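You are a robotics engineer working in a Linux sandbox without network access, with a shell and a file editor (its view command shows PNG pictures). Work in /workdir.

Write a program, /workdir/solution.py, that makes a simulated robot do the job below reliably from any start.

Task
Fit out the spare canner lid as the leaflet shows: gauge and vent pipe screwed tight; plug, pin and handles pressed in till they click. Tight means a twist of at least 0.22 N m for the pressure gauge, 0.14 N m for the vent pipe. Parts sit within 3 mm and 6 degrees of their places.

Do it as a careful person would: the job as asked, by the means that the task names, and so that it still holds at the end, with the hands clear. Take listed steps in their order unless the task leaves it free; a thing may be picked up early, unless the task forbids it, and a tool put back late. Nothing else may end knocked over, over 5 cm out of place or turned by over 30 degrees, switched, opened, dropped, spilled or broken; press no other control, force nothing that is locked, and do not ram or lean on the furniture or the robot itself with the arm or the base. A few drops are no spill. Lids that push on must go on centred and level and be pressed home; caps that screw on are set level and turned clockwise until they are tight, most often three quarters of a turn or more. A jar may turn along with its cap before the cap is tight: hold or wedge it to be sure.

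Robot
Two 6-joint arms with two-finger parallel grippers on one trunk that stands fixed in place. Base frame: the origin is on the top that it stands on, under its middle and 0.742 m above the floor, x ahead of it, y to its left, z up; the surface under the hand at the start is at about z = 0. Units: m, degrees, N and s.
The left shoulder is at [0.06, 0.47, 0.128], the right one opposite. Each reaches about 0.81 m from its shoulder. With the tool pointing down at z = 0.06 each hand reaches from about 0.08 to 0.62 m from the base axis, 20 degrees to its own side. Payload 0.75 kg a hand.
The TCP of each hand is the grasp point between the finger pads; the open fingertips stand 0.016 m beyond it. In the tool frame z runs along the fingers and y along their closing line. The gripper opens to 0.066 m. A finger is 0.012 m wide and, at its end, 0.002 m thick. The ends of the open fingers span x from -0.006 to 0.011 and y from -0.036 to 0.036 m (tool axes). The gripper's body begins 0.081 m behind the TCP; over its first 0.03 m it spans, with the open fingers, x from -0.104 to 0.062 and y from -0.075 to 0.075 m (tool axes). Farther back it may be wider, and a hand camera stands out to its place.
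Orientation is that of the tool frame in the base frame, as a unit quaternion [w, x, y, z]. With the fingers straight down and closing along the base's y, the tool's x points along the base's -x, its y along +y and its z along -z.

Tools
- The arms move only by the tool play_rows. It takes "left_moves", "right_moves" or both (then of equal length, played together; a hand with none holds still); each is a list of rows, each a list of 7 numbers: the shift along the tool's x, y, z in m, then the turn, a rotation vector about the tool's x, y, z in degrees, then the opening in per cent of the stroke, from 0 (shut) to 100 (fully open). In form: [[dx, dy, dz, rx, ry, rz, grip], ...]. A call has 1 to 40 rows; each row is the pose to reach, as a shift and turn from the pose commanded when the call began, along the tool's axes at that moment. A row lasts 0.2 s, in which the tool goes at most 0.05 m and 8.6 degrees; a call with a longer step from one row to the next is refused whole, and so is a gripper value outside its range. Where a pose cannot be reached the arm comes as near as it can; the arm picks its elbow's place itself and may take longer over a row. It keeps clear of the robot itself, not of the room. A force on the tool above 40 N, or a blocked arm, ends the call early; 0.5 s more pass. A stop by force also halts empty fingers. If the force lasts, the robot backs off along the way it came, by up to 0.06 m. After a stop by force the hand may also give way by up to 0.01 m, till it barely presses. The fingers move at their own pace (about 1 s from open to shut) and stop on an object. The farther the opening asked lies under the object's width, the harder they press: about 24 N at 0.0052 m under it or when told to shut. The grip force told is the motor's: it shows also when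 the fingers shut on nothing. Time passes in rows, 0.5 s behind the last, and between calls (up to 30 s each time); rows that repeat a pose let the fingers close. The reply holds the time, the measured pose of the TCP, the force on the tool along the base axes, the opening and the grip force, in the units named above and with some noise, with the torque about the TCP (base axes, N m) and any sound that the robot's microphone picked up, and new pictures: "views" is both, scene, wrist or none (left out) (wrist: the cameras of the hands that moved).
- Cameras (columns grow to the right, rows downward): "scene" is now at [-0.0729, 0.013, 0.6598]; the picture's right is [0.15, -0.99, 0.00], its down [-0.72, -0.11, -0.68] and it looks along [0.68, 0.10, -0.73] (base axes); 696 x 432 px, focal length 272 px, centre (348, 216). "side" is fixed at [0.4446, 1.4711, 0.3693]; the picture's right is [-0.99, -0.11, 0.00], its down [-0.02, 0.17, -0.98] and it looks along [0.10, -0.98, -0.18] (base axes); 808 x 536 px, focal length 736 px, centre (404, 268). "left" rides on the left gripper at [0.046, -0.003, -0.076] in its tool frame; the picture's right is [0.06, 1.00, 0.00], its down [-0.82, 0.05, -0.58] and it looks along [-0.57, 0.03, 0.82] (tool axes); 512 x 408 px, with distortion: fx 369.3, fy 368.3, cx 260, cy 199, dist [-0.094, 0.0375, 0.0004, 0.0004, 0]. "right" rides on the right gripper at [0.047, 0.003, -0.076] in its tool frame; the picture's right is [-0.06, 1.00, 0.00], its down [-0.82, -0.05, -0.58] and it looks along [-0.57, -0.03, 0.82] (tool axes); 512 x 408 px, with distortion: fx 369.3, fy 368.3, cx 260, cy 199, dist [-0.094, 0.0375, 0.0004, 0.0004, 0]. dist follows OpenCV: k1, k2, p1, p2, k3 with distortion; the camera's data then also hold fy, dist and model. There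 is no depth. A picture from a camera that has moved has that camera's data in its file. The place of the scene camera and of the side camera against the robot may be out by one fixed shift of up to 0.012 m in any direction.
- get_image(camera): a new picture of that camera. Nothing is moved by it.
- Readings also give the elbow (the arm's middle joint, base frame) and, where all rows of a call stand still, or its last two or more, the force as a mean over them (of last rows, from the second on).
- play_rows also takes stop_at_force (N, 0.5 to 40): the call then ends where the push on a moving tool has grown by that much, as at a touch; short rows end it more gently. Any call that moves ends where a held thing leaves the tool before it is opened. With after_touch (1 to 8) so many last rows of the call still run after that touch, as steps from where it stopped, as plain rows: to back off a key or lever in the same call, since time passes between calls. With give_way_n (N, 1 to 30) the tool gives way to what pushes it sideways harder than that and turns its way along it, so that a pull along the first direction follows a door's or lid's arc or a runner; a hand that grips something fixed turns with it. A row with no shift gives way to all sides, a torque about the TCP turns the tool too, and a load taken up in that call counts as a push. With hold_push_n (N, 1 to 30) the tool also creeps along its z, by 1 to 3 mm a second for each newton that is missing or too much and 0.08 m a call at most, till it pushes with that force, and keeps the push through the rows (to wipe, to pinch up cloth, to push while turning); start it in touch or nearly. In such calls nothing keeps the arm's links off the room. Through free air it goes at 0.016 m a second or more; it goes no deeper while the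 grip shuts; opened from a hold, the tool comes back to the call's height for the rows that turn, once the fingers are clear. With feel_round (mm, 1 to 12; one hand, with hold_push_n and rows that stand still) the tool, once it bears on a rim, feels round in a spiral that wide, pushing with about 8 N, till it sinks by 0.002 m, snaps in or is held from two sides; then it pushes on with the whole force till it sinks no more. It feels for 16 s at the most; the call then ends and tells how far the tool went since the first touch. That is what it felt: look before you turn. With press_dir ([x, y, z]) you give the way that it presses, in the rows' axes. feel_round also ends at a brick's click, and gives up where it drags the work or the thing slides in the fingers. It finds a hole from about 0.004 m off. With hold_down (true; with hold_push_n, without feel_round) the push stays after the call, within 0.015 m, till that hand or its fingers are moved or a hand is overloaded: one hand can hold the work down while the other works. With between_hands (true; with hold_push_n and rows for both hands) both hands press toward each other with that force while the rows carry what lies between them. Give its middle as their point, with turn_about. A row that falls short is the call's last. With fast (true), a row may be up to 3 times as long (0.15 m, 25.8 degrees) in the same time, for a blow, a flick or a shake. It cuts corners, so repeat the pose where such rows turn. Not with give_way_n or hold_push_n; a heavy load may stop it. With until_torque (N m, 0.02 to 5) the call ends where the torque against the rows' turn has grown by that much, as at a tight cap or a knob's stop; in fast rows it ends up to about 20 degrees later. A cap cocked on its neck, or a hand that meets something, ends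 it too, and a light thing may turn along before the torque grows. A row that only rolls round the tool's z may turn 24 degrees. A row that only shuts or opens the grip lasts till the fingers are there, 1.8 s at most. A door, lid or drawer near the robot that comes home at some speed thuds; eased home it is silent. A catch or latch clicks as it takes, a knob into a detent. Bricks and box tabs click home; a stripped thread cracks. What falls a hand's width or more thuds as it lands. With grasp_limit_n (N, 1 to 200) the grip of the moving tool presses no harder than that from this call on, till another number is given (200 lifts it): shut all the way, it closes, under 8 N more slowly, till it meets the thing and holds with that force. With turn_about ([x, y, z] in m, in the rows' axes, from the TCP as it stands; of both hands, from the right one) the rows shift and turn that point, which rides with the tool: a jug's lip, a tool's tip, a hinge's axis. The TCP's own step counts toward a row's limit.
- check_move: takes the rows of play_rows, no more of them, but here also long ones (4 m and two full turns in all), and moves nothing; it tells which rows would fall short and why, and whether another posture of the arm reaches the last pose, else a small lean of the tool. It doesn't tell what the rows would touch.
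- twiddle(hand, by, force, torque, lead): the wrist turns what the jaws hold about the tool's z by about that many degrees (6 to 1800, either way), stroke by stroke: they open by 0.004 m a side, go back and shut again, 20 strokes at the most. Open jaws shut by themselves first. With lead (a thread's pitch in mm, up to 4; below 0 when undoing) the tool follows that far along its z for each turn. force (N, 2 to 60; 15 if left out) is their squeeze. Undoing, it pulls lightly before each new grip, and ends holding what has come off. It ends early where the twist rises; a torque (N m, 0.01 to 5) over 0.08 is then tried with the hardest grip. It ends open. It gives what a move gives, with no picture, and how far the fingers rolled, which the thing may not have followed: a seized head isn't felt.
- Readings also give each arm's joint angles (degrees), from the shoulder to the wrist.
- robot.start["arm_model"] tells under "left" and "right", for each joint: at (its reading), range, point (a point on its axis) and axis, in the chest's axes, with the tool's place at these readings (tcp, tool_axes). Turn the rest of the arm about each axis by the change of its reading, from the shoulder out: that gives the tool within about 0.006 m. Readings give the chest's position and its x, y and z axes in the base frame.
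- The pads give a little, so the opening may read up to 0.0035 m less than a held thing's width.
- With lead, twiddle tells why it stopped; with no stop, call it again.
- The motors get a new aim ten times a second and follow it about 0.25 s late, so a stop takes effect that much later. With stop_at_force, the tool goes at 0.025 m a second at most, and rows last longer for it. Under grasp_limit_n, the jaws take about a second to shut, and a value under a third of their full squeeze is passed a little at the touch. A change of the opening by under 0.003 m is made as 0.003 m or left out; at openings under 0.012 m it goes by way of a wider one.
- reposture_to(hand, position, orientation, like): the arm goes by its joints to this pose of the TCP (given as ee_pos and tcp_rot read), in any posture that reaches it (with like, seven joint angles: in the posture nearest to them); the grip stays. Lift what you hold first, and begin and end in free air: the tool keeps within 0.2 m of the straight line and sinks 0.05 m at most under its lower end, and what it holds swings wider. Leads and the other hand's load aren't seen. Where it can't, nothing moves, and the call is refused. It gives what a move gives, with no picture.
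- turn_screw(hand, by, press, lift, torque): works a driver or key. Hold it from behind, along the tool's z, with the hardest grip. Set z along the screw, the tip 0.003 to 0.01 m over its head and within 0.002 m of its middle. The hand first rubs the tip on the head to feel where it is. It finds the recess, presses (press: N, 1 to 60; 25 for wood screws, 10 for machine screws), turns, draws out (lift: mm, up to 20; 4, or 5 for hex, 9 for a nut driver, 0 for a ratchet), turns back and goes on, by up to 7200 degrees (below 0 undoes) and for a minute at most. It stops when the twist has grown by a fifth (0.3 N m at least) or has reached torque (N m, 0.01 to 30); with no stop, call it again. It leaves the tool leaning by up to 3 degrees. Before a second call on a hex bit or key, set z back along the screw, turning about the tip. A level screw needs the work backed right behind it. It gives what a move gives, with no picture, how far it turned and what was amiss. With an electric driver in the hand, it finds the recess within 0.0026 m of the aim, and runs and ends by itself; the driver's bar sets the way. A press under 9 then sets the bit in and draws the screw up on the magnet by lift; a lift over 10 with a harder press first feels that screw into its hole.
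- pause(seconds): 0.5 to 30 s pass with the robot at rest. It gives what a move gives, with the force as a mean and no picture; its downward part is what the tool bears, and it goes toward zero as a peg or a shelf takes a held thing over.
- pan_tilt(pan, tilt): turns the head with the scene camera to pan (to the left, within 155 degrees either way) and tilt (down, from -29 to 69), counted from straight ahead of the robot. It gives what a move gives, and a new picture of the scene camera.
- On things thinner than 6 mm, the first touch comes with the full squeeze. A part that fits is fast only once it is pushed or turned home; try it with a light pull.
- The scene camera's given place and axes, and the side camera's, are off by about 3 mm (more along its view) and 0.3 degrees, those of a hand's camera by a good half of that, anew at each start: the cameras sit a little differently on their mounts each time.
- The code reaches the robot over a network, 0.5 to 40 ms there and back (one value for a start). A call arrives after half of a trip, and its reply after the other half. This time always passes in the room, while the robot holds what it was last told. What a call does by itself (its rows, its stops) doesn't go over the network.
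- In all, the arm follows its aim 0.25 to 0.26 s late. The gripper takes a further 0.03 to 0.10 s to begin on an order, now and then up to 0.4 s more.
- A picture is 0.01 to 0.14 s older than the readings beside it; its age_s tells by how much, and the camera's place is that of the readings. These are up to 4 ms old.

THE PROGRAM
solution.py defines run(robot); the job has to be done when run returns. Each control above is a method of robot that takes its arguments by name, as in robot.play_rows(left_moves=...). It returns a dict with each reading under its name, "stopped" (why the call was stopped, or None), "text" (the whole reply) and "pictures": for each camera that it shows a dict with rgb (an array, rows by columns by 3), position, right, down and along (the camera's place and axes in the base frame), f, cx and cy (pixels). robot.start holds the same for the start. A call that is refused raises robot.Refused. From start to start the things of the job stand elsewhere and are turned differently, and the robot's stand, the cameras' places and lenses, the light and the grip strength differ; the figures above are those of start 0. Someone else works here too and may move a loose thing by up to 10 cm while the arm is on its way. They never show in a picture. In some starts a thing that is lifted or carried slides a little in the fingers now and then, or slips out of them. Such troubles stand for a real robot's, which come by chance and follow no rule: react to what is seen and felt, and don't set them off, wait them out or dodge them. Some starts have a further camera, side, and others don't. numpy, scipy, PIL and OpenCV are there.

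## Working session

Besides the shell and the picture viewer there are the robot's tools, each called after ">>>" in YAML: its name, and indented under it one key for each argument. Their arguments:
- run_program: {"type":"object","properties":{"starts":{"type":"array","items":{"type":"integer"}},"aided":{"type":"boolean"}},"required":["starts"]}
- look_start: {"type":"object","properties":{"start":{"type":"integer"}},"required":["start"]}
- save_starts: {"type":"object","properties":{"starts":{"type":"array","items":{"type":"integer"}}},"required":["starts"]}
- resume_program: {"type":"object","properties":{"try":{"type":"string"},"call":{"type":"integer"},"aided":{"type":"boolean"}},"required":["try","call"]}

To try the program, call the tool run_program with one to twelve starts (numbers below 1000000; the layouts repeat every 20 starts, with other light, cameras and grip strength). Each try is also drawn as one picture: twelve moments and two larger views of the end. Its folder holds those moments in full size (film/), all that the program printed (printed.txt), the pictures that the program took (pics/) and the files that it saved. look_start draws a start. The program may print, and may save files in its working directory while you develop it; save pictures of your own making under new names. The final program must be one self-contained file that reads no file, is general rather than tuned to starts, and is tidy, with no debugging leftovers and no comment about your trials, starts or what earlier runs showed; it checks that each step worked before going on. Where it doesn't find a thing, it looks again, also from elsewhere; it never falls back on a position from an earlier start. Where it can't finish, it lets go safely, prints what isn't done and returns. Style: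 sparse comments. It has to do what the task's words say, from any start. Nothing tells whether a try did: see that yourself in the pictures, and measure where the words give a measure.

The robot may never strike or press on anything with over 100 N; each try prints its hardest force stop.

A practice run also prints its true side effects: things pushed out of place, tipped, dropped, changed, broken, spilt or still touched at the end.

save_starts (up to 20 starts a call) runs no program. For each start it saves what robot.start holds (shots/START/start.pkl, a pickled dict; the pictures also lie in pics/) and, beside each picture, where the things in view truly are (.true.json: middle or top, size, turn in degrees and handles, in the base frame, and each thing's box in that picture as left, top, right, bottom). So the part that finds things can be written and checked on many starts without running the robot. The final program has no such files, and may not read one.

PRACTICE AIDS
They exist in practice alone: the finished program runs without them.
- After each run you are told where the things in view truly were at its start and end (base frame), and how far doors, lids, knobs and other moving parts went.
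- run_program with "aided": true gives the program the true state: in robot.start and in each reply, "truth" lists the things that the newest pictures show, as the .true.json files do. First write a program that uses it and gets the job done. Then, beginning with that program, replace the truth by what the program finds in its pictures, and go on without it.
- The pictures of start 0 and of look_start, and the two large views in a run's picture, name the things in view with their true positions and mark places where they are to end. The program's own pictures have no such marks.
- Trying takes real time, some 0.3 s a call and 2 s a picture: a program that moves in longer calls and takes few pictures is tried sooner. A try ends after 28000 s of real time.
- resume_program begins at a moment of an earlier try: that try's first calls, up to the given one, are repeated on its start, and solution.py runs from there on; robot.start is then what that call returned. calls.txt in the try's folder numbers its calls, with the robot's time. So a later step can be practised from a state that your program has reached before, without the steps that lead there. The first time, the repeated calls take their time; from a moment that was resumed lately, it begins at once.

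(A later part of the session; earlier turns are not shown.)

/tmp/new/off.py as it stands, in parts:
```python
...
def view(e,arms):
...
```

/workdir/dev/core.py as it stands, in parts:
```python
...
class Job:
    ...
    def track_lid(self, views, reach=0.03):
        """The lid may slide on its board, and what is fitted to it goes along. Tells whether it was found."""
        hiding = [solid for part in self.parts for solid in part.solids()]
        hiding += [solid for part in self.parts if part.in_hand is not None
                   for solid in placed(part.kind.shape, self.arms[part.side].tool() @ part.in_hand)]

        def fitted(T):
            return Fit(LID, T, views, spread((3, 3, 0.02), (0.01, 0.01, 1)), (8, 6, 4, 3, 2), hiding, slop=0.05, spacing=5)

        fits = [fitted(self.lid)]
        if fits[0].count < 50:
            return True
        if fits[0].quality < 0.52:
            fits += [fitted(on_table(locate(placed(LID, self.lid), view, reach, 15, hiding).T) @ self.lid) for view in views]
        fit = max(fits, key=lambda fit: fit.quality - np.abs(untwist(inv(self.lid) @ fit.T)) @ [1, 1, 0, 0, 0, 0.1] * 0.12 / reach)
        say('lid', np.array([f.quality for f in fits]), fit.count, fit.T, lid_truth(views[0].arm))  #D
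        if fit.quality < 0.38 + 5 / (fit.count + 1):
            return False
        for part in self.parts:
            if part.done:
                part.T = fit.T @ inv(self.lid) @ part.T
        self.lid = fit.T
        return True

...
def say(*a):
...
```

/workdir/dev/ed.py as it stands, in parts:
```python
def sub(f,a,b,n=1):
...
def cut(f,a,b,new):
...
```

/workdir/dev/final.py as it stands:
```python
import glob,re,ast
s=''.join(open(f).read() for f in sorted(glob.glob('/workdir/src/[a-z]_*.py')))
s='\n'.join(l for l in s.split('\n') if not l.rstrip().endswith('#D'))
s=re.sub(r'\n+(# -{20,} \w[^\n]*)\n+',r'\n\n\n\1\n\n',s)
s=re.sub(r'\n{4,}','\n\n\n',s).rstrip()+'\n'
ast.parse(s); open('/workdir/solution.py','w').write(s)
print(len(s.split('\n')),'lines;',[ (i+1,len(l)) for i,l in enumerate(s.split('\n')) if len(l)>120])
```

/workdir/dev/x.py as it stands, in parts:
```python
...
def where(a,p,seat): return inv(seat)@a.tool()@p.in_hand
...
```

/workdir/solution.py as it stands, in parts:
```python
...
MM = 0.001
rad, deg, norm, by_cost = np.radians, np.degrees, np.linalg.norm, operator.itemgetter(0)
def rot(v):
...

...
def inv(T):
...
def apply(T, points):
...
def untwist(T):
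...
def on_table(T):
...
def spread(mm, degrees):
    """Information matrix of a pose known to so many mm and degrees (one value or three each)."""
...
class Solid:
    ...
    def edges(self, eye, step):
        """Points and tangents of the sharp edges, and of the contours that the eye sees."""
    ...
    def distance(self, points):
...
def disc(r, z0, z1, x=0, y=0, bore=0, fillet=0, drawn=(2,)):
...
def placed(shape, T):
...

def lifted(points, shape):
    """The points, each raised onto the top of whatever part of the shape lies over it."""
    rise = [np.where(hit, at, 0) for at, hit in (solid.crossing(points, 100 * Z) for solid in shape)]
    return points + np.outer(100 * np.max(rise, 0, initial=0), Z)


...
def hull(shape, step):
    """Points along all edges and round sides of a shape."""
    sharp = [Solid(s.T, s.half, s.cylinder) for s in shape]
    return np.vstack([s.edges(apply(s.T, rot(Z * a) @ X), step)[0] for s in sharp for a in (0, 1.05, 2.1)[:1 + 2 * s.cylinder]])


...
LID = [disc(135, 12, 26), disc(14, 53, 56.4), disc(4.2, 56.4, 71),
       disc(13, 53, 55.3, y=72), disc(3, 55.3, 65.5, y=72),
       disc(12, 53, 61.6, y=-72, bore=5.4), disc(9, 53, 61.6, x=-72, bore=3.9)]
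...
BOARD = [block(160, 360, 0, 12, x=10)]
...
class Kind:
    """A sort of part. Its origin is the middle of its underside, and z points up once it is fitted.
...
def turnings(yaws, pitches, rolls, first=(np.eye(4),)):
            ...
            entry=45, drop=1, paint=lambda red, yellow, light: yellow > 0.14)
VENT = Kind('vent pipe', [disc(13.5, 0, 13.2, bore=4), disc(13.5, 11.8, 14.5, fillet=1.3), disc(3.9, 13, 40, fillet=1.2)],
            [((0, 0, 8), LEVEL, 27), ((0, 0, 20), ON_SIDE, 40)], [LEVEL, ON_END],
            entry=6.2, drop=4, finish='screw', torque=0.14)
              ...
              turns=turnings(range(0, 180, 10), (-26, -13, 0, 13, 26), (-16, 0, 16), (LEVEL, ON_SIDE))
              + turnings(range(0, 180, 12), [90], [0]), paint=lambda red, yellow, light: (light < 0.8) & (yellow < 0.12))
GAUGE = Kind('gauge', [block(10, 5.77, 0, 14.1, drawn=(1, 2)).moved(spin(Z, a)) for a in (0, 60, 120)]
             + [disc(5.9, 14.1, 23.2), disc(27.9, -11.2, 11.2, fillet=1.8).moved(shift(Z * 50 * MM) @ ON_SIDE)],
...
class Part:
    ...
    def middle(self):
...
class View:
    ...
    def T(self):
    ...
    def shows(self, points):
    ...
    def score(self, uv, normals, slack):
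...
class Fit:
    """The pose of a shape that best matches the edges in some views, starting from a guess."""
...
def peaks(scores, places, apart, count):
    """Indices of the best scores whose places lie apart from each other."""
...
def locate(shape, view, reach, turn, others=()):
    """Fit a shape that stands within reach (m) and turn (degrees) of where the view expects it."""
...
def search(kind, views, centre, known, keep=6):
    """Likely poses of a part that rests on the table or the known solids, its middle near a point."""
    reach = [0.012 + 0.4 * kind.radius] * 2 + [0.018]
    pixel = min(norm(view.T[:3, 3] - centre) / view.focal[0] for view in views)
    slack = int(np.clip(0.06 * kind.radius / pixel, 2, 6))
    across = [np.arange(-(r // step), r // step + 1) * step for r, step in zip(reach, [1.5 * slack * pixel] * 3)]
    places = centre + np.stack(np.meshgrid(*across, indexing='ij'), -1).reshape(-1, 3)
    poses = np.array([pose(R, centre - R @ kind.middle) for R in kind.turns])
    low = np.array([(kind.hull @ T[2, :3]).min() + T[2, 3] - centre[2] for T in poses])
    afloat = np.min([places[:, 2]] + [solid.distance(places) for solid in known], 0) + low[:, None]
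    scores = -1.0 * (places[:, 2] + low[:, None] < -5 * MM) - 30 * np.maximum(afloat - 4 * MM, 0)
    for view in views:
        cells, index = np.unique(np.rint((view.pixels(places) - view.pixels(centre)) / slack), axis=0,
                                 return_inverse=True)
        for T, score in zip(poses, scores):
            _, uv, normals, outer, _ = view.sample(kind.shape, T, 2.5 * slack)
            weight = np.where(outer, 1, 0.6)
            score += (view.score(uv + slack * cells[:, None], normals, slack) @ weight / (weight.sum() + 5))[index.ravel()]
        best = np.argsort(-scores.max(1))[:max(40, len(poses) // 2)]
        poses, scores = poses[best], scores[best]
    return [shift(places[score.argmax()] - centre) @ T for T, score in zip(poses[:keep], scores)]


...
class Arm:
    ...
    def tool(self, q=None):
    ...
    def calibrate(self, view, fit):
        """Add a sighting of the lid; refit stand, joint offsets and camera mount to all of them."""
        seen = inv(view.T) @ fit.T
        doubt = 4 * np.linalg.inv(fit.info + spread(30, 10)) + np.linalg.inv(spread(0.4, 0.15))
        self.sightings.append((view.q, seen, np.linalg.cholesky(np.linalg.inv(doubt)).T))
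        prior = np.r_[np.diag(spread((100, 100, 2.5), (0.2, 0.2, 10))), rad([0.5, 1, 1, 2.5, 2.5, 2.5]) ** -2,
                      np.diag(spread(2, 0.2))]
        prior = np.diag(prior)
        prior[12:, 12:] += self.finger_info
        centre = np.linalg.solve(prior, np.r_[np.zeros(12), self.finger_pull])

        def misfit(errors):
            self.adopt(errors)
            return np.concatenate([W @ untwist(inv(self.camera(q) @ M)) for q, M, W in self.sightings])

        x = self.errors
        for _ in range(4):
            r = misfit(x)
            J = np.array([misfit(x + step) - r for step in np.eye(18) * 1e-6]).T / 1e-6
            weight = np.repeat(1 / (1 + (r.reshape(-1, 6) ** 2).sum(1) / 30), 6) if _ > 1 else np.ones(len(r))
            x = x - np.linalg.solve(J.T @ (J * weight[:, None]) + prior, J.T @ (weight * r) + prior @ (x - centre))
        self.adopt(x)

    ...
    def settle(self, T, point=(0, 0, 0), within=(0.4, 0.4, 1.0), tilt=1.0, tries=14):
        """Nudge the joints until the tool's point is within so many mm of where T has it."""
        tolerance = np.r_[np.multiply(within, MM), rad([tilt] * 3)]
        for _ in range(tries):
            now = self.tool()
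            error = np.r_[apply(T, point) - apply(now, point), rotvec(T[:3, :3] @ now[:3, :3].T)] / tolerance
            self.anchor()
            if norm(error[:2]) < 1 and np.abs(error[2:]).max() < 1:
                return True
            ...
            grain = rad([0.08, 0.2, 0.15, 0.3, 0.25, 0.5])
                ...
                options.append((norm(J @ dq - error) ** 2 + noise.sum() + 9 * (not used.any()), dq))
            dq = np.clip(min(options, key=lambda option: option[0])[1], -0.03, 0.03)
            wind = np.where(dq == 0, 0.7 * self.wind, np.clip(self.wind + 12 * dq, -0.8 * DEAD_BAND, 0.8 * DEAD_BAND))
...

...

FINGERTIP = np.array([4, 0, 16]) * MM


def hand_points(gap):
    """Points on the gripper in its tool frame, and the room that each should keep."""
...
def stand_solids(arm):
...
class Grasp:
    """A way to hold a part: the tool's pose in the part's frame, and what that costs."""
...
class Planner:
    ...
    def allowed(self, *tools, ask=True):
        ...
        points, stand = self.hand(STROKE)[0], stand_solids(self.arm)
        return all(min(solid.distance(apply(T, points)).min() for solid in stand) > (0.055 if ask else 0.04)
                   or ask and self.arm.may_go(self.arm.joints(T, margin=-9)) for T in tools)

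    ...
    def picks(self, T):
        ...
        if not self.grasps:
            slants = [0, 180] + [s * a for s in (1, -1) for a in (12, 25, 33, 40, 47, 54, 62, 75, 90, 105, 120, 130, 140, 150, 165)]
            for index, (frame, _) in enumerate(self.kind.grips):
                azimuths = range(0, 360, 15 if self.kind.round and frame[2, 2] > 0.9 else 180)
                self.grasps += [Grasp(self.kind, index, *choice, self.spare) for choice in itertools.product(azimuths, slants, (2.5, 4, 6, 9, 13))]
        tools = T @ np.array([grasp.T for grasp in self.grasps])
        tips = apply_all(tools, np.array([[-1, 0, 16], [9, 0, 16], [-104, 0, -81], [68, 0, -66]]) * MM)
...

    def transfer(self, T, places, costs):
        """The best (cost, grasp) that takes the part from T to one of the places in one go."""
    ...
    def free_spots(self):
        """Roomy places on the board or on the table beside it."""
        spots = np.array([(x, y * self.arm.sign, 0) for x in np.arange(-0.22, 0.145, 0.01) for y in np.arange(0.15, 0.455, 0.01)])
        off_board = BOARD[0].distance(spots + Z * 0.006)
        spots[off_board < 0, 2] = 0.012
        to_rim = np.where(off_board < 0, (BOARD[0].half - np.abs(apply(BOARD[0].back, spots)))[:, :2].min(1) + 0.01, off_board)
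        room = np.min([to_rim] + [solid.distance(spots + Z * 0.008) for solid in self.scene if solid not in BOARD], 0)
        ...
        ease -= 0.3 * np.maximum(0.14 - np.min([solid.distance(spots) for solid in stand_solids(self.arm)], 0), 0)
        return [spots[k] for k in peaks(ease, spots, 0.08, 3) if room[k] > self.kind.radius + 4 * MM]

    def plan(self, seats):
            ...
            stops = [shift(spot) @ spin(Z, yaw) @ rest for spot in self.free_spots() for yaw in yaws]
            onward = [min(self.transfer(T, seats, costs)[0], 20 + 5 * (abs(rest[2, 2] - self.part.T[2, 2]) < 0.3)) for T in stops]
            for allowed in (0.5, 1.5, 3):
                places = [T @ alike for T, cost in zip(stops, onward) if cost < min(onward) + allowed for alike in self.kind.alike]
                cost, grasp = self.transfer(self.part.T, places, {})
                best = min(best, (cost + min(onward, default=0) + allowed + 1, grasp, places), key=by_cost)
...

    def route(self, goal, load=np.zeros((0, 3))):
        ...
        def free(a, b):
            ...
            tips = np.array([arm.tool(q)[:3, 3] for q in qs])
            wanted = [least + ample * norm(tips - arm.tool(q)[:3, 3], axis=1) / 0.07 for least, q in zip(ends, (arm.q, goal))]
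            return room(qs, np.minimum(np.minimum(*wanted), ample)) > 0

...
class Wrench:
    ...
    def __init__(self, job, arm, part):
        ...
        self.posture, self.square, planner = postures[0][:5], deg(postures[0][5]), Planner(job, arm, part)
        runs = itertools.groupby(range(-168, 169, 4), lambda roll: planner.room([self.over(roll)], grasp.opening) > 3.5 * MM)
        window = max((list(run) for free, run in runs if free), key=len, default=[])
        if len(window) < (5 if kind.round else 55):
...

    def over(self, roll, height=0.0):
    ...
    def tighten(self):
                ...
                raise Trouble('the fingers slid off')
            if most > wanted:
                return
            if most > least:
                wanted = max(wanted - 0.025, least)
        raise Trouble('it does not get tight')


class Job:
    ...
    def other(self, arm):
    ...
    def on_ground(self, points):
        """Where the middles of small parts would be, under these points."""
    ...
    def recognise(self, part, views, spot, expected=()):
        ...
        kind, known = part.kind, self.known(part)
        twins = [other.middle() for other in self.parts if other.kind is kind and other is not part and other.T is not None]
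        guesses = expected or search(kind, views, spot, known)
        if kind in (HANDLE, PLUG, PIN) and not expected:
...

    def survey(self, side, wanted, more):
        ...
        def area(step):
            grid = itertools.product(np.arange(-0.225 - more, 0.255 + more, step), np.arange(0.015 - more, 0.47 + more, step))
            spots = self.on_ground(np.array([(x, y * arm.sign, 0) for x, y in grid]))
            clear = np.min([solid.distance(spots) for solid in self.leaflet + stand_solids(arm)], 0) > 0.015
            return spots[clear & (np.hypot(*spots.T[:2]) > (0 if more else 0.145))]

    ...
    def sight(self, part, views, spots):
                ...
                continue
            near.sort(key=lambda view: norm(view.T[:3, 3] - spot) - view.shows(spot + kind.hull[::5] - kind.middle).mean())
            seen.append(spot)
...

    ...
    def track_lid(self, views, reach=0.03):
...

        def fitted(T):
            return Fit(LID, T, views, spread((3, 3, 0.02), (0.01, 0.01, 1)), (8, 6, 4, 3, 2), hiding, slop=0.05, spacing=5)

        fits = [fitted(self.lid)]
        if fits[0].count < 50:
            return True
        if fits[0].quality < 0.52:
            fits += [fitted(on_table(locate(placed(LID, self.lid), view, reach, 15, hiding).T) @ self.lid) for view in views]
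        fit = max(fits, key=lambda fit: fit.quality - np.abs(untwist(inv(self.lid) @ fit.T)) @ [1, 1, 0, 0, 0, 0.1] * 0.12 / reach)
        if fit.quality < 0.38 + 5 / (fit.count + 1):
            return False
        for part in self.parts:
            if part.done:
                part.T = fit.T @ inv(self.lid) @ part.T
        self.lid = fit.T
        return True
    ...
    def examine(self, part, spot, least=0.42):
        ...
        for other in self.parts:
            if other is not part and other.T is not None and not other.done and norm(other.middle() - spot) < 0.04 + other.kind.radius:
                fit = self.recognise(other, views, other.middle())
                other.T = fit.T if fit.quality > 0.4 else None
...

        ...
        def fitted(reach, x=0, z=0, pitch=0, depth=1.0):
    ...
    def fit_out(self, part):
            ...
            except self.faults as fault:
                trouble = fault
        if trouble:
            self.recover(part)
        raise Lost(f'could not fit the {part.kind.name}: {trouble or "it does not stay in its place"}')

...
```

```bash
cd /workdir; PYTHONPATH=dev python3 - <<'E'
from ed import *
sub('b',"""    return np.vstack([s.edges(apply(s.T, rot(Z * a) @ X), step)[0] for s in sharp for a in (0, 1.05, 2.1)[:1 + 2 * s.cylinder]])""",
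"""    return np.vstack([s.edges(apply(s.T, rot(Z * a) @ X), step)[0]
                      for s in sharp for a in ((0, 1.05, 2.1) if s.cylinder else (0,))])""")
sub('b',"""VENT = Kind('vent pipe', [disc(13.5, 0, 13.2, bore=4), disc(13.5, 11.8, 14.5, fillet=1.3), disc(3.9, 13, 40, fillet=1.2)],""",
"""VENT = Kind('vent pipe',
            [disc(13.5, 0, 13.2, bore=4), disc(13.5, 11.8, 14.5, fillet=1.3), disc(3.9, 13, 40, fillet=1.2)],""")
sub('b',"""              + turnings(range(0, 180, 12), [90], [0]), paint=lambda""","""              + turnings(range(0, 180, 12), [90], [0]),
              paint=lambda""")
sub('c',"""            score += (view.score(uv + slack * cells[:, None], normals, slack) @ weight / (weight.sum() + 5))[index.ravel()]""",
"""            matches = view.score(uv + slack * cells[:, None], normals, slack) @ weight
            score += matches[index.ravel()] / (weight.sum() + 5)""")
sub('e',"""            slants = [0, 180] + [s * a for s in (1, -1) for a in (12, 25, 33, 40, 47, 54, 62, 75, 90, 105, 120, 130, 140, 150, 165)]
""","""            slants = [0, 180] + [sign * slant for sign in (1, -1) for slant in SLANTS]
""")
sub('e',"""                self.grasps += [Grasp(self.kind, index, *choice, self.spare) for choice in itertools.product(azimuths, slants, (2.5, 4, 6, 9, 13))]""",
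"""                self.grasps += [Grasp(self.kind, index, *choice, self.spare)
                                for choice in itertools.product(azimuths, slants, DEPTHS)]""")
sub('e',"""FINGERTIP = np.array([4, 0, 16]) * MM
""","""FINGERTIP = np.array([4, 0, 16]) * MM
SLANTS = 12, 25, 33, 40, 47, 54, 62, 75, 90, 105, 120, 130, 140, 150, 165
DEPTHS = 2.5, 4, 6, 9, 13
""")
sub('e',"""        spots = np.array([(x, y * self.arm.sign, 0) for x in np.arange(-0.22, 0.145, 0.01) for y in np.arange(0.15, 0.455, 0.01)])
""","""        spots = np.array([(x, y * self.arm.sign, 0)
                          for x in np.arange(-0.22, 0.145, 0.01) for y in np.arange(0.15, 0.455, 0.01)])
""")
cut('e',"        to_rim = np.where(off_board < 0,","        return [spots[k] for k in peaks(ease","""        inward = (BOARD[0].half - np.abs(apply(BOARD[0].back, spots)))[:, :2].min(1)
        to_rim = np.where(off_board < 0, inward + 0.01, off_board)
        room = np.minimum(to_rim, nearest([solid for solid in self.scene if solid not in BOARD], spots + Z * 0.008))
        ease = np.minimum(room, self.kind.radius + 0.025)
        ease -= 0.1 * np.abs(norm(spots - self.arm.base[:3, 3], axis=1) - 0.36)
        ease -= 0.3 * np.maximum(0.14 - nearest(stand_solids(self.arm), spots), 0)
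""")
sub('b',"""def lifted(points, shape):""","""def nearest(shape, points):
    return np.min([solid.distance(points) for solid in shape], 0)


def lifted(points, shape):""")
sub('c',"np.min([places[:, 2]] + [solid.distance(places) for solid in known], 0)","np.minimum(places[:, 2], nearest(known, places))")
sub('e',"""        return all(min(solid.distance(apply(T, points)).min() for solid in stand) > (0.055 if ask else 0.04)""","""        return all(nearest(stand, apply(T, points)).min() > (0.055 if ask else 0.04)""")
sub('e',"""            onward = [min(self.transfer(T, seats, costs)[0], 20 + 5 * (abs(rest[2, 2] - self.part.T[2, 2]) < 0.3)) for T in stops]
""","""            dead_end = 20 + 5 * (abs(rest[2, 2] - self.part.T[2, 2]) < 0.3)
            onward = [min(self.transfer(T, seats, costs)[0], dead_end) for T in stops]
""")
sub('e',"""                places = [T @ alike for T, cost in zip(stops, onward) if cost < min(onward) + allowed for alike in self.kind.alike]""",
"""                places = [T @ alike for T, cost in zip(stops, onward) if cost < min(onward) + allowed
                          for alike in self.kind.alike]""")
sub('e',"""            wanted = [least + ample * norm(tips - arm.tool(q)[:3, 3], axis=1) / 0.07 for least, q in zip(ends, (arm.q, goal))]""",
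"""            wanted = [least + ample * norm(tips - arm.tool(q)[:3, 3], axis=1) / 0.07
                      for least, q in zip(ends, (arm.q, goal))]""")
sub('f',"""        runs = itertools.groupby(range(-168, 169, 4), lambda roll: planner.room([self.over(roll)], grasp.opening) > 3.5 * MM)""",
"""        runs = itertools.groupby(range(-168, 169, 4),
                                 lambda roll: planner.room([self.over(roll)], grasp.opening) > 3.5 * MM)""")
sub('f',"""        twins = [other.middle() for other in self.parts if other.kind is kind and other is not part and other.T is not None]""",
"""        twins = [other.middle() for other in self.parts
                 if other.kind is kind and other is not part and other.T is not None]""")
cut('f',"            grid = itertools.product(np.arange(-0.225 - more","            return spots[clear","""            xs, ys = np.arange(-0.225 - more, 0.255 + more, step), np.arange(0.015 - more, 0.47 + more, step)
            spots = self.on_ground(np.array([(x, y * arm.sign, 0) for x in xs for y in ys]))
            clear = nearest(self.leaflet + stand_solids(arm), spots) > 0.015
""")
sub('f',"""            near.sort(key=lambda view: norm(view.T[:3, 3] - spot) - view.shows(spot + kind.hull[::5] - kind.middle).mean())""",
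"""            around = spot + kind.hull[::5] - kind.middle
            near.sort(key=lambda view: norm(view.T[:3, 3] - spot) - view.shows(around).mean())""")
cut('f',"        def fitted(T):\n            return Fit(LID, T, views,","        say('lid', np","""        def fitted(T):
            prior = spread((3, 3, 0.02), (0.01, 0.01, 1))
            return Fit(LID, T, views, prior, (8, 6, 4, 3, 2), hiding, slop=0.05, spacing=5)

        def worth(fit):
            return fit.quality - np.abs(untwist(inv(self.lid) @ fit.T)) @ [1, 1, 0, 0, 0, 0.1] * 0.12 / reach

        fits = [fitted(self.lid)]
        if fits[0].count < 50:
            return True
        if fits[0].quality < 0.52:
            moves = [on_table(locate(placed(LID, self.lid), view, reach, 15, hiding).T) for view in views]
            fits += [fitted(move @ self.lid) for move in moves]
        fit = max(fits, key=worth)
""")
sub('f',"""            if other is not part and other.T is not None and not other.done and norm(other.middle() - spot) < 0.04 + other.kind.radius:
""","""            loose = other is not part and other.T is not None and not other.done
            if loose and norm(other.middle() - spot) < 0.04 + other.kind.radius:
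""")
sub('d',"min(options, key=lambda option: option[0])","min(options, key=by_cost)")
sub('d',"""        for _ in range(4):
            r = misfit(x)""","""        for turn in range(4):
            r = misfit(x)""")
sub('d',"if _ > 1 else","if turn > 1 else")
E
python3 dev/final.py; awk 'length>120' solution.py
```

```text
1828 lines; []
```

```bash
cd /workdir; PYTHONPATH=dev python3 - <<'E'
from ed import *
sub('f',"""            if most > wanted:
                return
""","""            if most > wanted:
                print(f'The {self.part.kind.name} is tight: the wrist reads {most:.2f} N m.')
                return
""")
sub('f',"""                trouble = fault
                say('TROUBLE'""","""                trouble = fault
                print(f'The {part.kind.name} needs another go: {fault}.')
                say('TROUBLE'""")
E
python3 dev/final.py; cp -r src /tmp/src_048; tail -15 solution.py; python3 -c "import solution"
```

```text
1830 lines; []
                    arm.relax()
                    self.withdraw(arm, min(arm.gap + 12 * MM, STROKE))
                self.park(arm)


def run(robot):
    job = Job(robot)
    try:
        job.run()
    except Exception as fault:
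        print('Stopped:', fault)
    finally:
        job.stand_clear()
    missing = [part.kind.name for part in job.parts if not part.done]
    print('Not done: ' + ', '.join(missing) if missing else 'The lid is fitted out.')
```

>>> run_program:
  starts: [140,141,142,143,144,145]

```text
start 140: the program ran to its end; ended at 1682 s after 851 calls; force stops 0; side effects: none; picture: runs/048_start140/film.png
truly, at the start (base frame, m): gauge washer middle [0.445, -0.315, 0.022], turned -90.0 degrees; regulator weight middle [0.483, 0.219, 0.037], turned 171.0 degrees; weight ring middle [0.37, 0.23, 0.024], turned -90.0 degrees; weight ring middle [0.37, 0.315, 0.024], turned -90.0 degrees; pressure gauge middle [0.514, -0.273, 0.023], turned -19.0 degrees; vent pipe middle [0.195, 0.298, 0.026], turned -145.0 degrees; safety plug middle [0.543, -0.19, 0.01], turned -31.0 degrees; lock pin middle [0.438, -0.403, 0.007], turned -169.0 degrees; lid handle middle [0.298, 0.24, 0.023], turned -31.0 degrees; lid handle middle [0.226, -0.272, 0.023], turned 142.0 degrees; spare canner lid middle [0.345, -0.005, 0.042], turned -90.0 degrees; canner board middle [0.355, -0.005, 0.016], turned -90.0 degrees; canner leaflet middle [0.632, 0.2, 0.133], turned -91.0 degrees
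truly, at the end (base frame, m): gauge washer middle [0.343, -0.006, 0.058], turned -75.0 degrees; regulator weight middle [0.343, 0.066, 0.098], turned 156.0 degrees; weight ring middle [0.343, 0.065, 0.081], turned -123.0 degrees; weight ring middle [0.342, 0.066, 0.088], turned -142.0 degrees; pressure gauge middle [0.344, -0.005, 0.099], turned -93.0 degrees; vent pipe middle [0.343, 0.067, 0.075], turned 58.0 degrees; safety plug middle [0.344, -0.077, 0.064], turned -5.0 degrees; lock pin middle [0.272, -0.006, 0.067], turned -5.0 degrees; lid handle middle [0.342, 0.155, 0.039], turned 90.0 degrees; lid handle middle [0.345, -0.165, 0.039], turned 90.0 degrees
The gauge is tight: the wrist reads 0.49 N m.
The vent pipe is tight: the wrist reads 0.42 N m.
The lid is fitted out.

start 141: the program ran to its end; ended at 1771 s after 1197 calls; force stops 0; side effects: none; picture: runs/048_start141/film.png
truly, at the start (base frame, m): gauge washer middle [0.345, -0.315, 0.022], turned -90.0 degrees; regulator weight middle [0.303, 0.379, 0.025], turned 18.0 degrees; weight ring middle [0.27, 0.23, 0.024], turned -90.0 degrees; weight ring middle [0.27, 0.315, 0.024], turned -90.0 degrees; pressure gauge middle [0.428, -0.237, 0.02], turned 81.0 degrees; vent pipe middle [0.086, 0.245, 0.015], turned -151.0 degrees; safety plug middle [0.277, -0.356, 0.022], turned 57.0 degrees; lock pin middle [0.441, -0.128, 0.008], turned 53.0 degrees; lid handle middle [0.181, 0.266, 0.023], turned -131.0 degrees; lid handle middle [0.109, -0.342, 0.023], turned -130.0 degrees; spare canner lid middle [0.245, -0.005, 0.042], turned -90.0 degrees; canner board middle [0.255, -0.005, 0.016], turned -90.0 degrees; canner leaflet middle [0.536, 0.225, 0.133],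 turned -89.0 degrees
truly, at the end (base frame, m): gauge washer middle [0.245, -0.005, 0.058], turned -70.0 degrees; regulator weight middle [0.245, 0.067, 0.098], turned 31.0 degrees; weight ring middle [0.245, 0.067, 0.081], turned -152.0 degrees; weight ring middle [0.244, 0.068, 0.088], turned -176.0 degrees; pressure gauge middle [0.245, -0.005, 0.099], turned -90.0 degrees; vent pipe middle [0.245, 0.067, 0.075], turned -22.0 degrees; safety plug middle [0.245, -0.077, 0.064], turned 84.0 degrees; lock pin middle [0.173, -0.005, 0.067], turned -120.0 degrees; lid handle middle [0.245, 0.155, 0.039], turned -90.0 degrees; lid handle middle [0.245, -0.165, 0.039], turned 91.0 degrees; canner leaflet middle [0.536, 0.225, 0.133], turned -89.0 degrees
The gauge is tight: the wrist reads 0.43 N m.
The vent pipe is tight: the wrist reads 0.35 N m.
The lid is fitted out.

start 142: the program ran to its end; ended at 1847 s after 1492 calls; force stops 0; side effects: none; picture: runs/048_start142/film.png
truly, at the start (base frame, m): gauge washer middle [0.345, -0.315, 0.022], turned -90.0 degrees; regulator weight middle [0.353, 0.298, 0.037], turned 14.0 degrees; weight ring middle [0.27, 0.23, 0.024], turned -90.0 degrees; weight ring middle [0.27, 0.315, 0.024], turned -90.0 degrees; pressure gauge middle [0.414, -0.383, 0.019], turned 54.0 degrees; vent pipe middle [0.381, 0.375, 0.014], turned 158.0 degrees; safety plug middle [0.367, -0.207, 0.022], turned -97.0 degrees; lock pin middle [0.452, -0.235, 0.008], turned 104.0 degrees; lid handle middle [0.103, 0.273, 0.023], turned 131.0 degrees; lid handle middle [0.154, -0.339, 0.023], turned -117.0 degrees; spare canner lid middle [0.245, -0.005, 0.042], turned -90.0 degrees; canner leaflet middle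 [0.538, 0.199, 0.133], turned -90.0 degrees; canner board middle [0.255, -0.005, 0.016], turned -90.0 degrees
truly, at the end (base frame, m): gauge washer middle [0.243, -0.007, 0.058], turned -60.0 degrees; regulator weight middle [0.244, 0.065, 0.098], turned -21.0 degrees; weight ring middle [0.244, 0.065, 0.081], turned -157.0 degrees; weight ring middle [0.245, 0.065, 0.088], turned -148.0 degrees; pressure gauge middle [0.244, -0.007, 0.099], turned -88.0 degrees; vent pipe middle [0.244, 0.065, 0.075], turned 6.0 degrees; safety plug middle [0.244, -0.079, 0.064], turned -68.0 degrees; lock pin middle [0.172, -0.007, 0.067], turned 19.0 degrees; lid handle middle [0.244, 0.153, 0.039], turned -90.0 degrees; lid handle middle [0.244, -0.167, 0.039], turned 91.0 degrees; canner leaflet middle [0.538, 0.199, 0.133], turned -90.0 degrees
The gauge is tight: the wrist reads 0.46 N m.
The vent pipe is tight: the wrist reads 0.31 N m.
The lid is fitted out.

start 143: the program ran to its end; ended at 1763 s after 1257 calls; force stops 0; side effects: none; picture: runs/048_start143/film.png
truly, at the start (base frame, m): gauge washer middle [0.345, -0.315, 0.022], turned -90.0 degrees; regulator weight middle [0.39, 0.323, 0.037], turned -77.0 degrees; weight ring middle [0.27, 0.23, 0.024], turned -90.0 degrees; weight ring middle [0.27, 0.315, 0.024], turned -90.0 degrees; pressure gauge middle [0.401, -0.339, 0.023], turned -61.0 degrees; vent pipe middle [0.355, 0.23, 0.032], turned -90.0 degrees; safety plug middle [0.372, -0.273, 0.022], turned 1.0 degrees; lock pin middle [0.225, -0.399, 0.008], turned -107.0 degrees; lid handle middle [0.097, 0.23, 0.023], turned 99.0 degrees; lid handle middle [0.125, -0.268, 0.023], turned -64.0 degrees; spare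 canner lid middle [0.245, -0.005, 0.042], turned -90.0 degrees; canner board middle [0.255, -0.005, 0.016], turned -90.0 degrees; canner leaflet middle [0.525, 0.215, 0.133], turned -90.0 degrees
truly, at the end (base frame, m): gauge washer middle [0.245, -0.005, 0.058], turned -17.0 degrees; regulator weight middle [0.245, 0.067, 0.098], turned -49.0 degrees; weight ring middle [0.245, 0.068, 0.081], turned -153.0 degrees; weight ring middle [0.245, 0.067, 0.088], turned -163.0 degrees; pressure gauge middle [0.245, -0.005, 0.099], turned -90.0 degrees; vent pipe middle [0.245, 0.067, 0.075], turned -131.0 degrees; safety plug middle [0.245, -0.077, 0.064], turned 33.0 degrees; lock pin middle [0.173, -0.005, 0.067], turned -176.0 degrees; lid handle middle [0.245, 0.155, 0.039], turned -90.0 degrees; lid handle middle [0.245, -0.165, 0.039], turned -91.0 degrees; canner leaflet middle [0.525, 0.215, 0.133], turned -90.0 degrees
The gauge is tight: the wrist reads 0.52 N m.
The vent pipe is tight: the wrist reads 0.37 N m.
The lid is fitted out.

start 144: the program ran to its end; ended at 1681 s after 860 calls; force stops 0; side effects: none; picture: runs/048_start144/film.png
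truly, at the start (base frame, m): gauge washer middle [0.395, -0.315, 0.022], turned -90.0 degrees; regulator weight middle [0.432, 0.265, 0.037], turned -94.0 degrees; weight ring middle [0.32, 0.23, 0.024], turned -90.0 degrees; weight ring middle [0.32, 0.315, 0.024], turned -90.0 degrees; pressure gauge middle [0.484, -0.172, 0.019], turned -128.0 degrees; vent pipe middle [0.107, 0.123, 0.01], turned -37.0 degrees; safety plug middle [0.442, -0.314, 0.022], turned -146.0 degrees; lock pin middle [0.321, -0.286, 0.02], turned 61.0 degrees; lid handle middle [0.18, 0.281, 0.023], turned 71.0 degrees; lid handle middle [0.185, -0.336, 0.023], turned -40.0 degrees; spare canner lid middle [0.295, -0.005, 0.042], turned -90.0 degrees; canner board middle [0.305, -0.005, 0.016], turned -90.0 degrees; canner leaflet middle [0.575, 0.215, 0.133], turned -90.0 degrees
truly, at the end (base frame, m): gauge washer middle [0.295, -0.006, 0.058], turned -59.0 degrees; regulator weight middle [0.295, 0.066, 0.098], turned -102.0 degrees; weight ring middle [0.295, 0.066, 0.081], turned -148.0 degrees; weight ring middle [0.294, 0.066, 0.088], turned -132.0 degrees; pressure gauge middle [0.295, -0.005, 0.099], turned -90.0 degrees; vent pipe middle [0.295, 0.067, 0.075], turned 142.0 degrees; safety plug middle [0.295, -0.077, 0.064], turned -103.0 degrees; lock pin middle [0.223, -0.005, 0.067], turned 169.0 degrees; lid handle middle [0.295, 0.155, 0.039], turned 91.0 degrees; lid handle middle [0.295, -0.165, 0.039], turned -90.0 degrees; canner leaflet middle [0.575, 0.215, 0.133], turned -90.0 degrees
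The gauge is tight: the wrist reads 0.48 N m.
The vent pipe is tight: the wrist reads 0.32 N m.
The lid is fitted out.

start 145: the program ran to its end; ended at 2169 s after 1603 calls; force stops 0; side effects: none; picture: runs/048_start145/film.png
truly, at the start (base frame, m): gauge washer middle [0.395, -0.265, 0.022], turned -90.0 degrees; regulator weight middle [0.209, 0.392, 0.037], turned -71.0 degrees; weight ring middle [0.32, 0.28, 0.024], turned -90.0 degrees; weight ring middle [0.32, 0.365, 0.024], turned -90.0 degrees; pressure gauge middle [0.476, -0.158, 0.02], turned 121.0 degrees; vent pipe middle [0.435, 0.332, 0.026], turned 96.0 degrees; safety plug middle [0.326, -0.303, 0.022], turned -114.0 degrees; lock pin middle [0.305, -0.25, 0.02], turned 12.0 degrees; lid handle middle [0.21, 0.28, 0.023], turned -134.0 degrees; lid handle middle [0.19, -0.259, 0.023], turned 93.0 degrees; spare canner lid middle [0.295, 0.045, 0.042], turned -90.0 degrees; canner board middle [0.305, 0.045, 0.016], turned -90.0 degrees; canner leaflet middle [0.582, 0.227, 0.133], turned -90.0 degrees
truly, at the end (base frame, m): gauge washer middle [0.295, 0.044, 0.058], turned 19.0 degrees; regulator weight middle [0.295, 0.117, 0.098], turned -98.0 degrees; weight ring middle [0.295, 0.117, 0.081], turned -121.0 degrees; weight ring middle [0.295, 0.117, 0.088], turned -141.0 degrees; pressure gauge middle [0.295, 0.045, 0.099], turned -106.0 degrees; vent pipe middle [0.295, 0.117, 0.075], turned -8.0 degrees; safety plug middle [0.295, -0.027, 0.064], turned -97.0 degrees; lock pin middle [0.223, 0.045, 0.067], turned 102.0 degrees; lid handle middle [0.295, 0.205, 0.039], turned -90.0 degrees; lid handle middle [0.295, -0.115, 0.039], turned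 90.0 degrees; canner leaflet middle [0.582, 0.227, 0.133], turned -90.0 degrees
The gauge needs another go: stopped in row 5 (right hand): the held thing left the tool; the commanded pose is now the measured one.
The gauge is tight: the wrist reads 0.62 N m.
The vent pipe is tight: the wrist reads 0.38 N m.
The lid is fitted out.
```

```bash
cd /workdir; ls runs | tail -8; md5sum solution.py runs/048_start145/solution.py; cat dev/tq.py; ls runs/048_start145 runs/048_start145/film
```

```text
047_start138
047_start139
048_start140
048_start141
048_start142
048_start143
048_start144
048_start145
b68d6668e2482455c6887bd5c7b9e653  solution.py
b68d6668e2482455c6887bd5c7b9e653  runs/048_start145/solution.py
import sys,glob,re
for pat in sys.argv[1:]:
  for f in sorted(glob.glob(f'/workdir/runs/{pat}*/log.txt')):
    k=None; out={1:'',2:''}
    for l in open(f):
        w=l.split()
        if 'MARK' in l: k=int(w[-1])
        if k in out:
            if w[1]=='stroke': out[k]+=' %s%d:%s'%(']' if out[k] and out[k][-1]==',' else '',float(w[2]),w[-2][1:] if w[-2][0]=='0' else w[-2])
            if w[1]=='step': out[k]+='%s%s,'%('' if out[k] and out[k][-1]==',' else ' [',w[-1][1:] if w[-1][0]=='0' else w[-1])
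            if w[1]=='window': out[k]+=' W'
    for k in out:
        s=out[k]; free=[float(x) for x in re.findall(r' \d+:(-?\d*\.\d+)',s)]
        print(f.split('/')[3][4:],'gv'[k-1],'free %.2f..%.2f'%(min(free,default=0),max(free,default=0)),re.sub(r'( \d+:-?\d*\.\d+)+( \d+:-?\d*\.\d+)',r'\2',s)[:230])
runs/048_start145:
calls.txt
film
film.png
pics
printed.txt
solution.py

runs/048_start145/film:
00_0s.png
01_50s.png
02_86s.png
03_184s.png
04_313s.png
05_508s.png
06_711s.png
07_1022s.png
08_1262s.png
09_1560s.png
10_1820s.png
11_2169s.png
```

View /workdir/runs/048_start145/film.png

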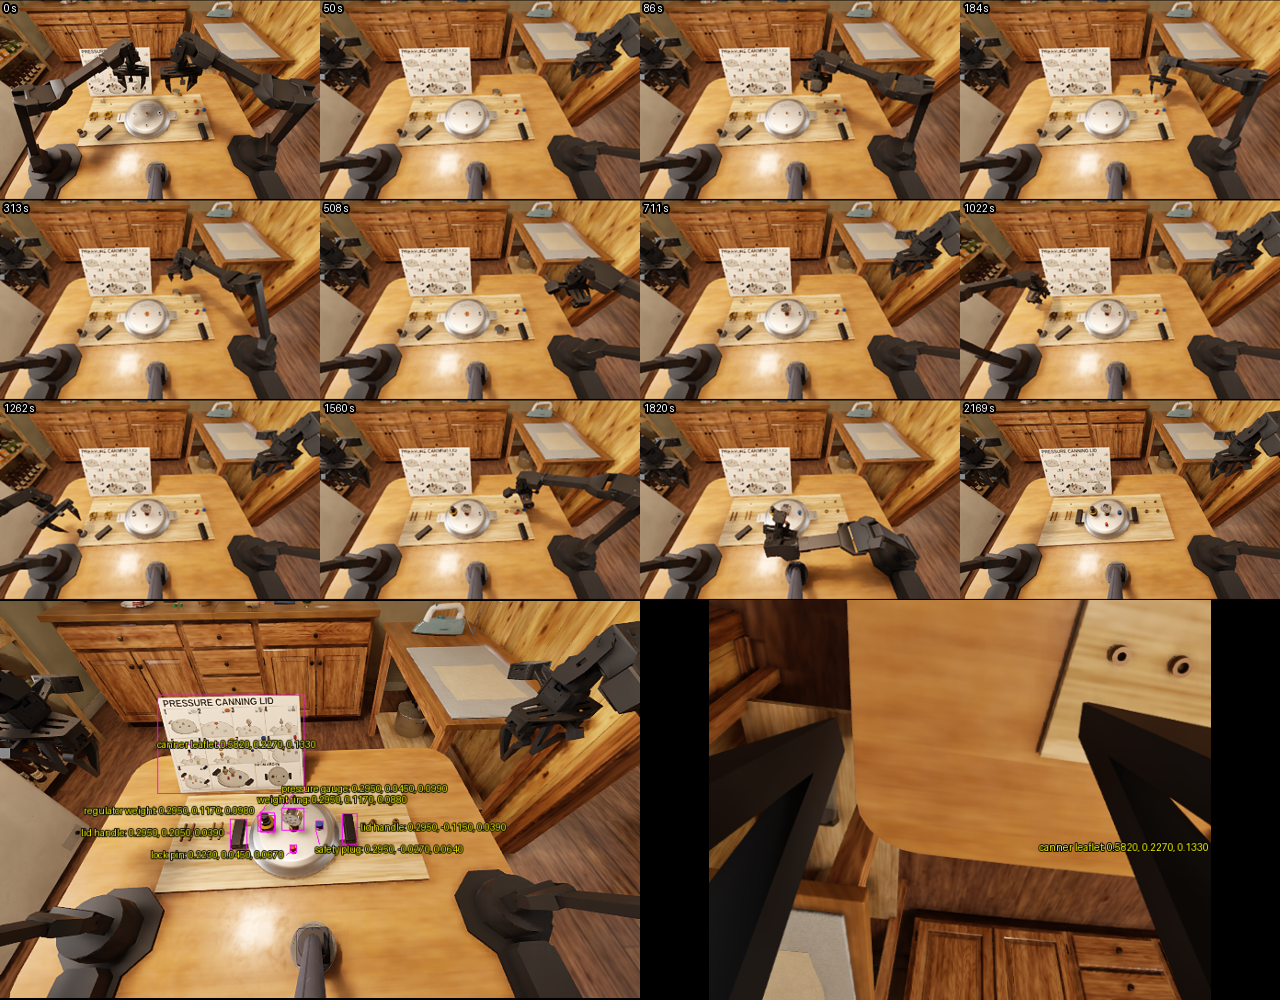

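```bash
cd /workdir; python3 dev/tq.py 041 043 046 047 | grep " g " | cut -c1-200; for f in runs/04[1367]_*/log.txt; do echo -n "$(dirname $f | cut -c6-) "; grep "examine gauge" $f | tail -2 | sed 's/.*tilt/tilt/' | tr '\n' ' '; echo; done
```

```text
start81 g free 0.09..0.13  W 915:.10 [.39,.59, ]1087:.59
start82 g free 0.04..0.13  W 909:.04 [.43,.64, ]1087:.64
start85 g free 0.09..0.13  W 1045:.10 [.28,.57, ]1087:.57
start86 g free 0.10..0.14  W 926:.11 [.21,.48,.74, ]1102:.74
start87 g free 0.09..0.12  W 924:.12 [.49,.61, ]1087:.61
start89 g free 0.09..0.12  W 919:.09 [.13,.40,.71, ]1089:.71
start90 g free 0.09..0.14  W 925:.09 [.16,.37,.64, ]1088:.64
start91 g free 0.08..0.11  W 924:.11 [.19,.47,.70, ]1088:.70
start92 g free 0.06..0.11  W 924:.11 [.20,.53,.69, ]1103:.69
start94 g free 0.07..0.12  W 916:.07 [.13,.45,.68, ]1089:.68
start96 g free 0.09..0.12  W 915:.11 [.24,.49,.67, ]1089:.67
start97 g free 0.10..0.14  W 1107:.14 [.28,.44,.64, ]1235:.64
start100 g free 0.07..0.10  W 926:.10 [.28,.49,.75, ]1103:.75
start103 g free 0.07..0.13  W 907:.12 [.35,.55, ]1084:.55
start104 g free 0.10..0.13  W 918:.10 [.12,.42,.59, ]1086:.59
start108 g free 0.08..0.14  W 920:.11 [.09,.41,.69, ]1089:.69
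start109 g free 0.07..0.14  W 919:.09 [.30,.48,.69, ]1090:.69
start110 g free 0.05..0.12  W 926:.06 [.56, ]1087:.56
start113 g free 0.07..0.37  W 1285:.37 [.19,.40,.71, ]1305:.71
start115 g free 0.09..0.16  W 929:.10 [.18,.50,.71, ]1088:.71
start116 g free 0.07..0.11  W 915:.11 [.30,.60, ]1086:.60
start117 g free 0.10..0.11  W 925:.10 [.27,.48,.73, ]1088:.73
start118 g free 0.09..0.11  W 915:.10 [.23,.50,.72, ]1088:.72
start119 g free 0.08..0.14  W 925:.11 [.07,.42,.67, ]1087:.67
start120 g free 0.06..0.16  W 925:.10 [.29,.53, ]1086:.53
start121 g free 0.09..0.13  W 1097:.13 [.32,.50, ]1144:.50
start123 g free 0.00..0.00 
start124 g free 0.05..0.11  W 920:.07 [.19,.49, ]1085:.49
start126 g free 0.08..0.14  W 927:.14 [.29,.48, ]1102:.48
start127 g free 0.07..0.14  W 924:.11 [.20,.50, ]1101:.50
start129 g free 0.05..0.12  W 919:.09 [.12,.42,.67, ]1089:.67
start131 g free 0.11..0.13  W 923:.12 [.10,.43,.70, ]1089:.70
start122 g free 0.00..0.00 
start125 g free 0.08..0.11  W 1045:.10 [.34,.62, ]1086:.62
start128 g free 0.07..0.13  W 921:.07 [.37,.62, ]1101:.62
start130 g free 0.07..0.13  W 927:.09 [.31,.52, ]1086:.52
start132 g free 0.05..0.11  W 924:.11 [.16,.47, ]1086:.47
start133 g free 0.07..0.14  W 927:.14 [.35,.58, ]1086:.58
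start134 g free 0.07..0.12  W 914:.07 [.56, ]1086:.56
start135 g free 0.10..0.12  W 930:.12 [.36,.62, ]1087:.62
start136 g free 0.07..0.12  W 914:.10 [.09,.48, ]1086:.48
start137 g free 0.06..0.14  W 926:.11 [.48, ]1105:.48
start138 g free 0.06..0.12  W 915:.10 [.14,.45, ]1086:.45
start139 g free 0.08..0.12  W 922:.12 [.35,.57, ]1086:.57
041_start81 tilt 0/0.4 yaw -84.0 tilt 0/0.4 yaw -90.0 
041_start82 tilt 0/0.2 yaw -84.0 tilt 0/0.3 yaw -89.0 
041_start85 tilt 0/0.7 yaw -84.0 tilt 0/0.1 yaw -91.0 
041_start86 tilt 0/0.2 yaw -83.0 tilt 0/0.2 yaw -105.0 
041_start87 tilt 0/0.3 yaw -84.0 tilt 0/0.3 yaw -90.0 
041_start89 tilt 0/2.9 yaw -84.0 tilt 0/0.2 yaw -91.0 
041_start90 tilt 0/0.1 yaw -85.0 tilt 0/0.3 yaw -92.0 
041_start91 tilt 0/0.1 yaw -83.0 tilt 0/0.2 yaw -90.0 
041_start92 tilt 0/0.4 yaw -84.0 tilt 0/0.4 yaw -106.0 
041_start94 tilt 0/0.2 yaw -85.0 tilt 0/0.0 yaw -91.0 
041_start96 tilt 0/0.2 yaw -84.0 tilt 0/0.5 yaw -91.0 
041_start97 tilt 0/0.1 yaw -82.0 tilt 0/0.2 yaw 124.0 
043_start100 tilt 0/0.5 yaw -83.0 tilt 0/0.3 yaw -105.0 
043_start103 tilt 0/0.1 yaw -85.0 tilt 0/0.1 yaw -90.0 
043_start104 tilt 0/0.7 yaw -86.0 tilt 0/0.4 yaw -91.0 
043_start108 tilt 0/0.2 yaw -84.0 tilt 0/0.3 yaw -92.0 
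043_start109 tilt 0/0.1 yaw -84.0 tilt 0/0.1 yaw -90.0 
043_start110 tilt 0/0.1 yaw -84.0 tilt 0/0.2 yaw -90.0 
043_start113 tilt 0/0.2 yaw -85.0 tilt 0/0.9 yaw 62.0 
043_start115 tilt 0/0.4 yaw -84.0 tilt 0/0.4 yaw -91.0 
043_start116 tilt 0/0.2 yaw -84.0 tilt 0/0.3 yaw -90.0 
043_start117 tilt 0/0.5 yaw -84.0 tilt 0/0.4 yaw -91.0 
043_start118 tilt 0/0.2 yaw -85.0 tilt 0/0.2 yaw -91.0 
043_start119 tilt 0/0.3 yaw -84.0 tilt 0/0.7 yaw -91.0 
046_start120 tilt 0/0.2 yaw -84.0 tilt 0/0.4 yaw -90.0 
046_start121 tilt 0/0.4 yaw -84.0 tilt 0/0.4 yaw -148.0 
046_start123 
046_start124 tilt 0/0.3 yaw -84.0 tilt 0/0.3 yaw -90.0 
046_start126 tilt 0/0.4 yaw -82.0 tilt 0/0.3 yaw -104.0 
046_start127 tilt 0/0.2 yaw -84.0 tilt 0/0.2 yaw -106.0 
046_start129 tilt 0/0.2 yaw -84.0 tilt 0/0.4 yaw -91.0 
046_start131 tilt 0/0.2 yaw -84.0 tilt 0/0.2 yaw -91.0 
047_start122 tilt 94/103.7 yaw 88.0 tilt 94/92.1 yaw 88.0 
047_start125 tilt 0/0.2 yaw -85.0 tilt 0/0.2 yaw -90.0 
047_start128 tilt 0/0.1 yaw -83.0 tilt 0/0.5 yaw -103.0 
047_start130 tilt 0/0.1 yaw -83.0 tilt 0/0.2 yaw -89.0 
047_start132 tilt 0/0.3 yaw -84.0 tilt 0/0.3 yaw -90.0 
047_start133 tilt 0/0.4 yaw -84.0 tilt 0/0.7 yaw -89.0 
047_start134 tilt 0/0.4 yaw -84.0 tilt 0/0.3 yaw -90.0 
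047_start135 tilt 0/0.6 yaw -84.0 tilt 0/0.4 yaw -90.0 
047_start136 tilt 0/0.2 yaw -84.0 tilt 0/0.2 yaw -90.0 
047_start137 tilt 0/0.4 yaw -83.0 tilt 0/0.4 yaw -108.0 
047_start138 tilt 0/0.6 yaw -84.0 tilt 0/0.5 yaw -91.0 
047_start139 tilt 0/0.6 yaw -87.0 tilt 0/0.6 yaw -92.0 
```

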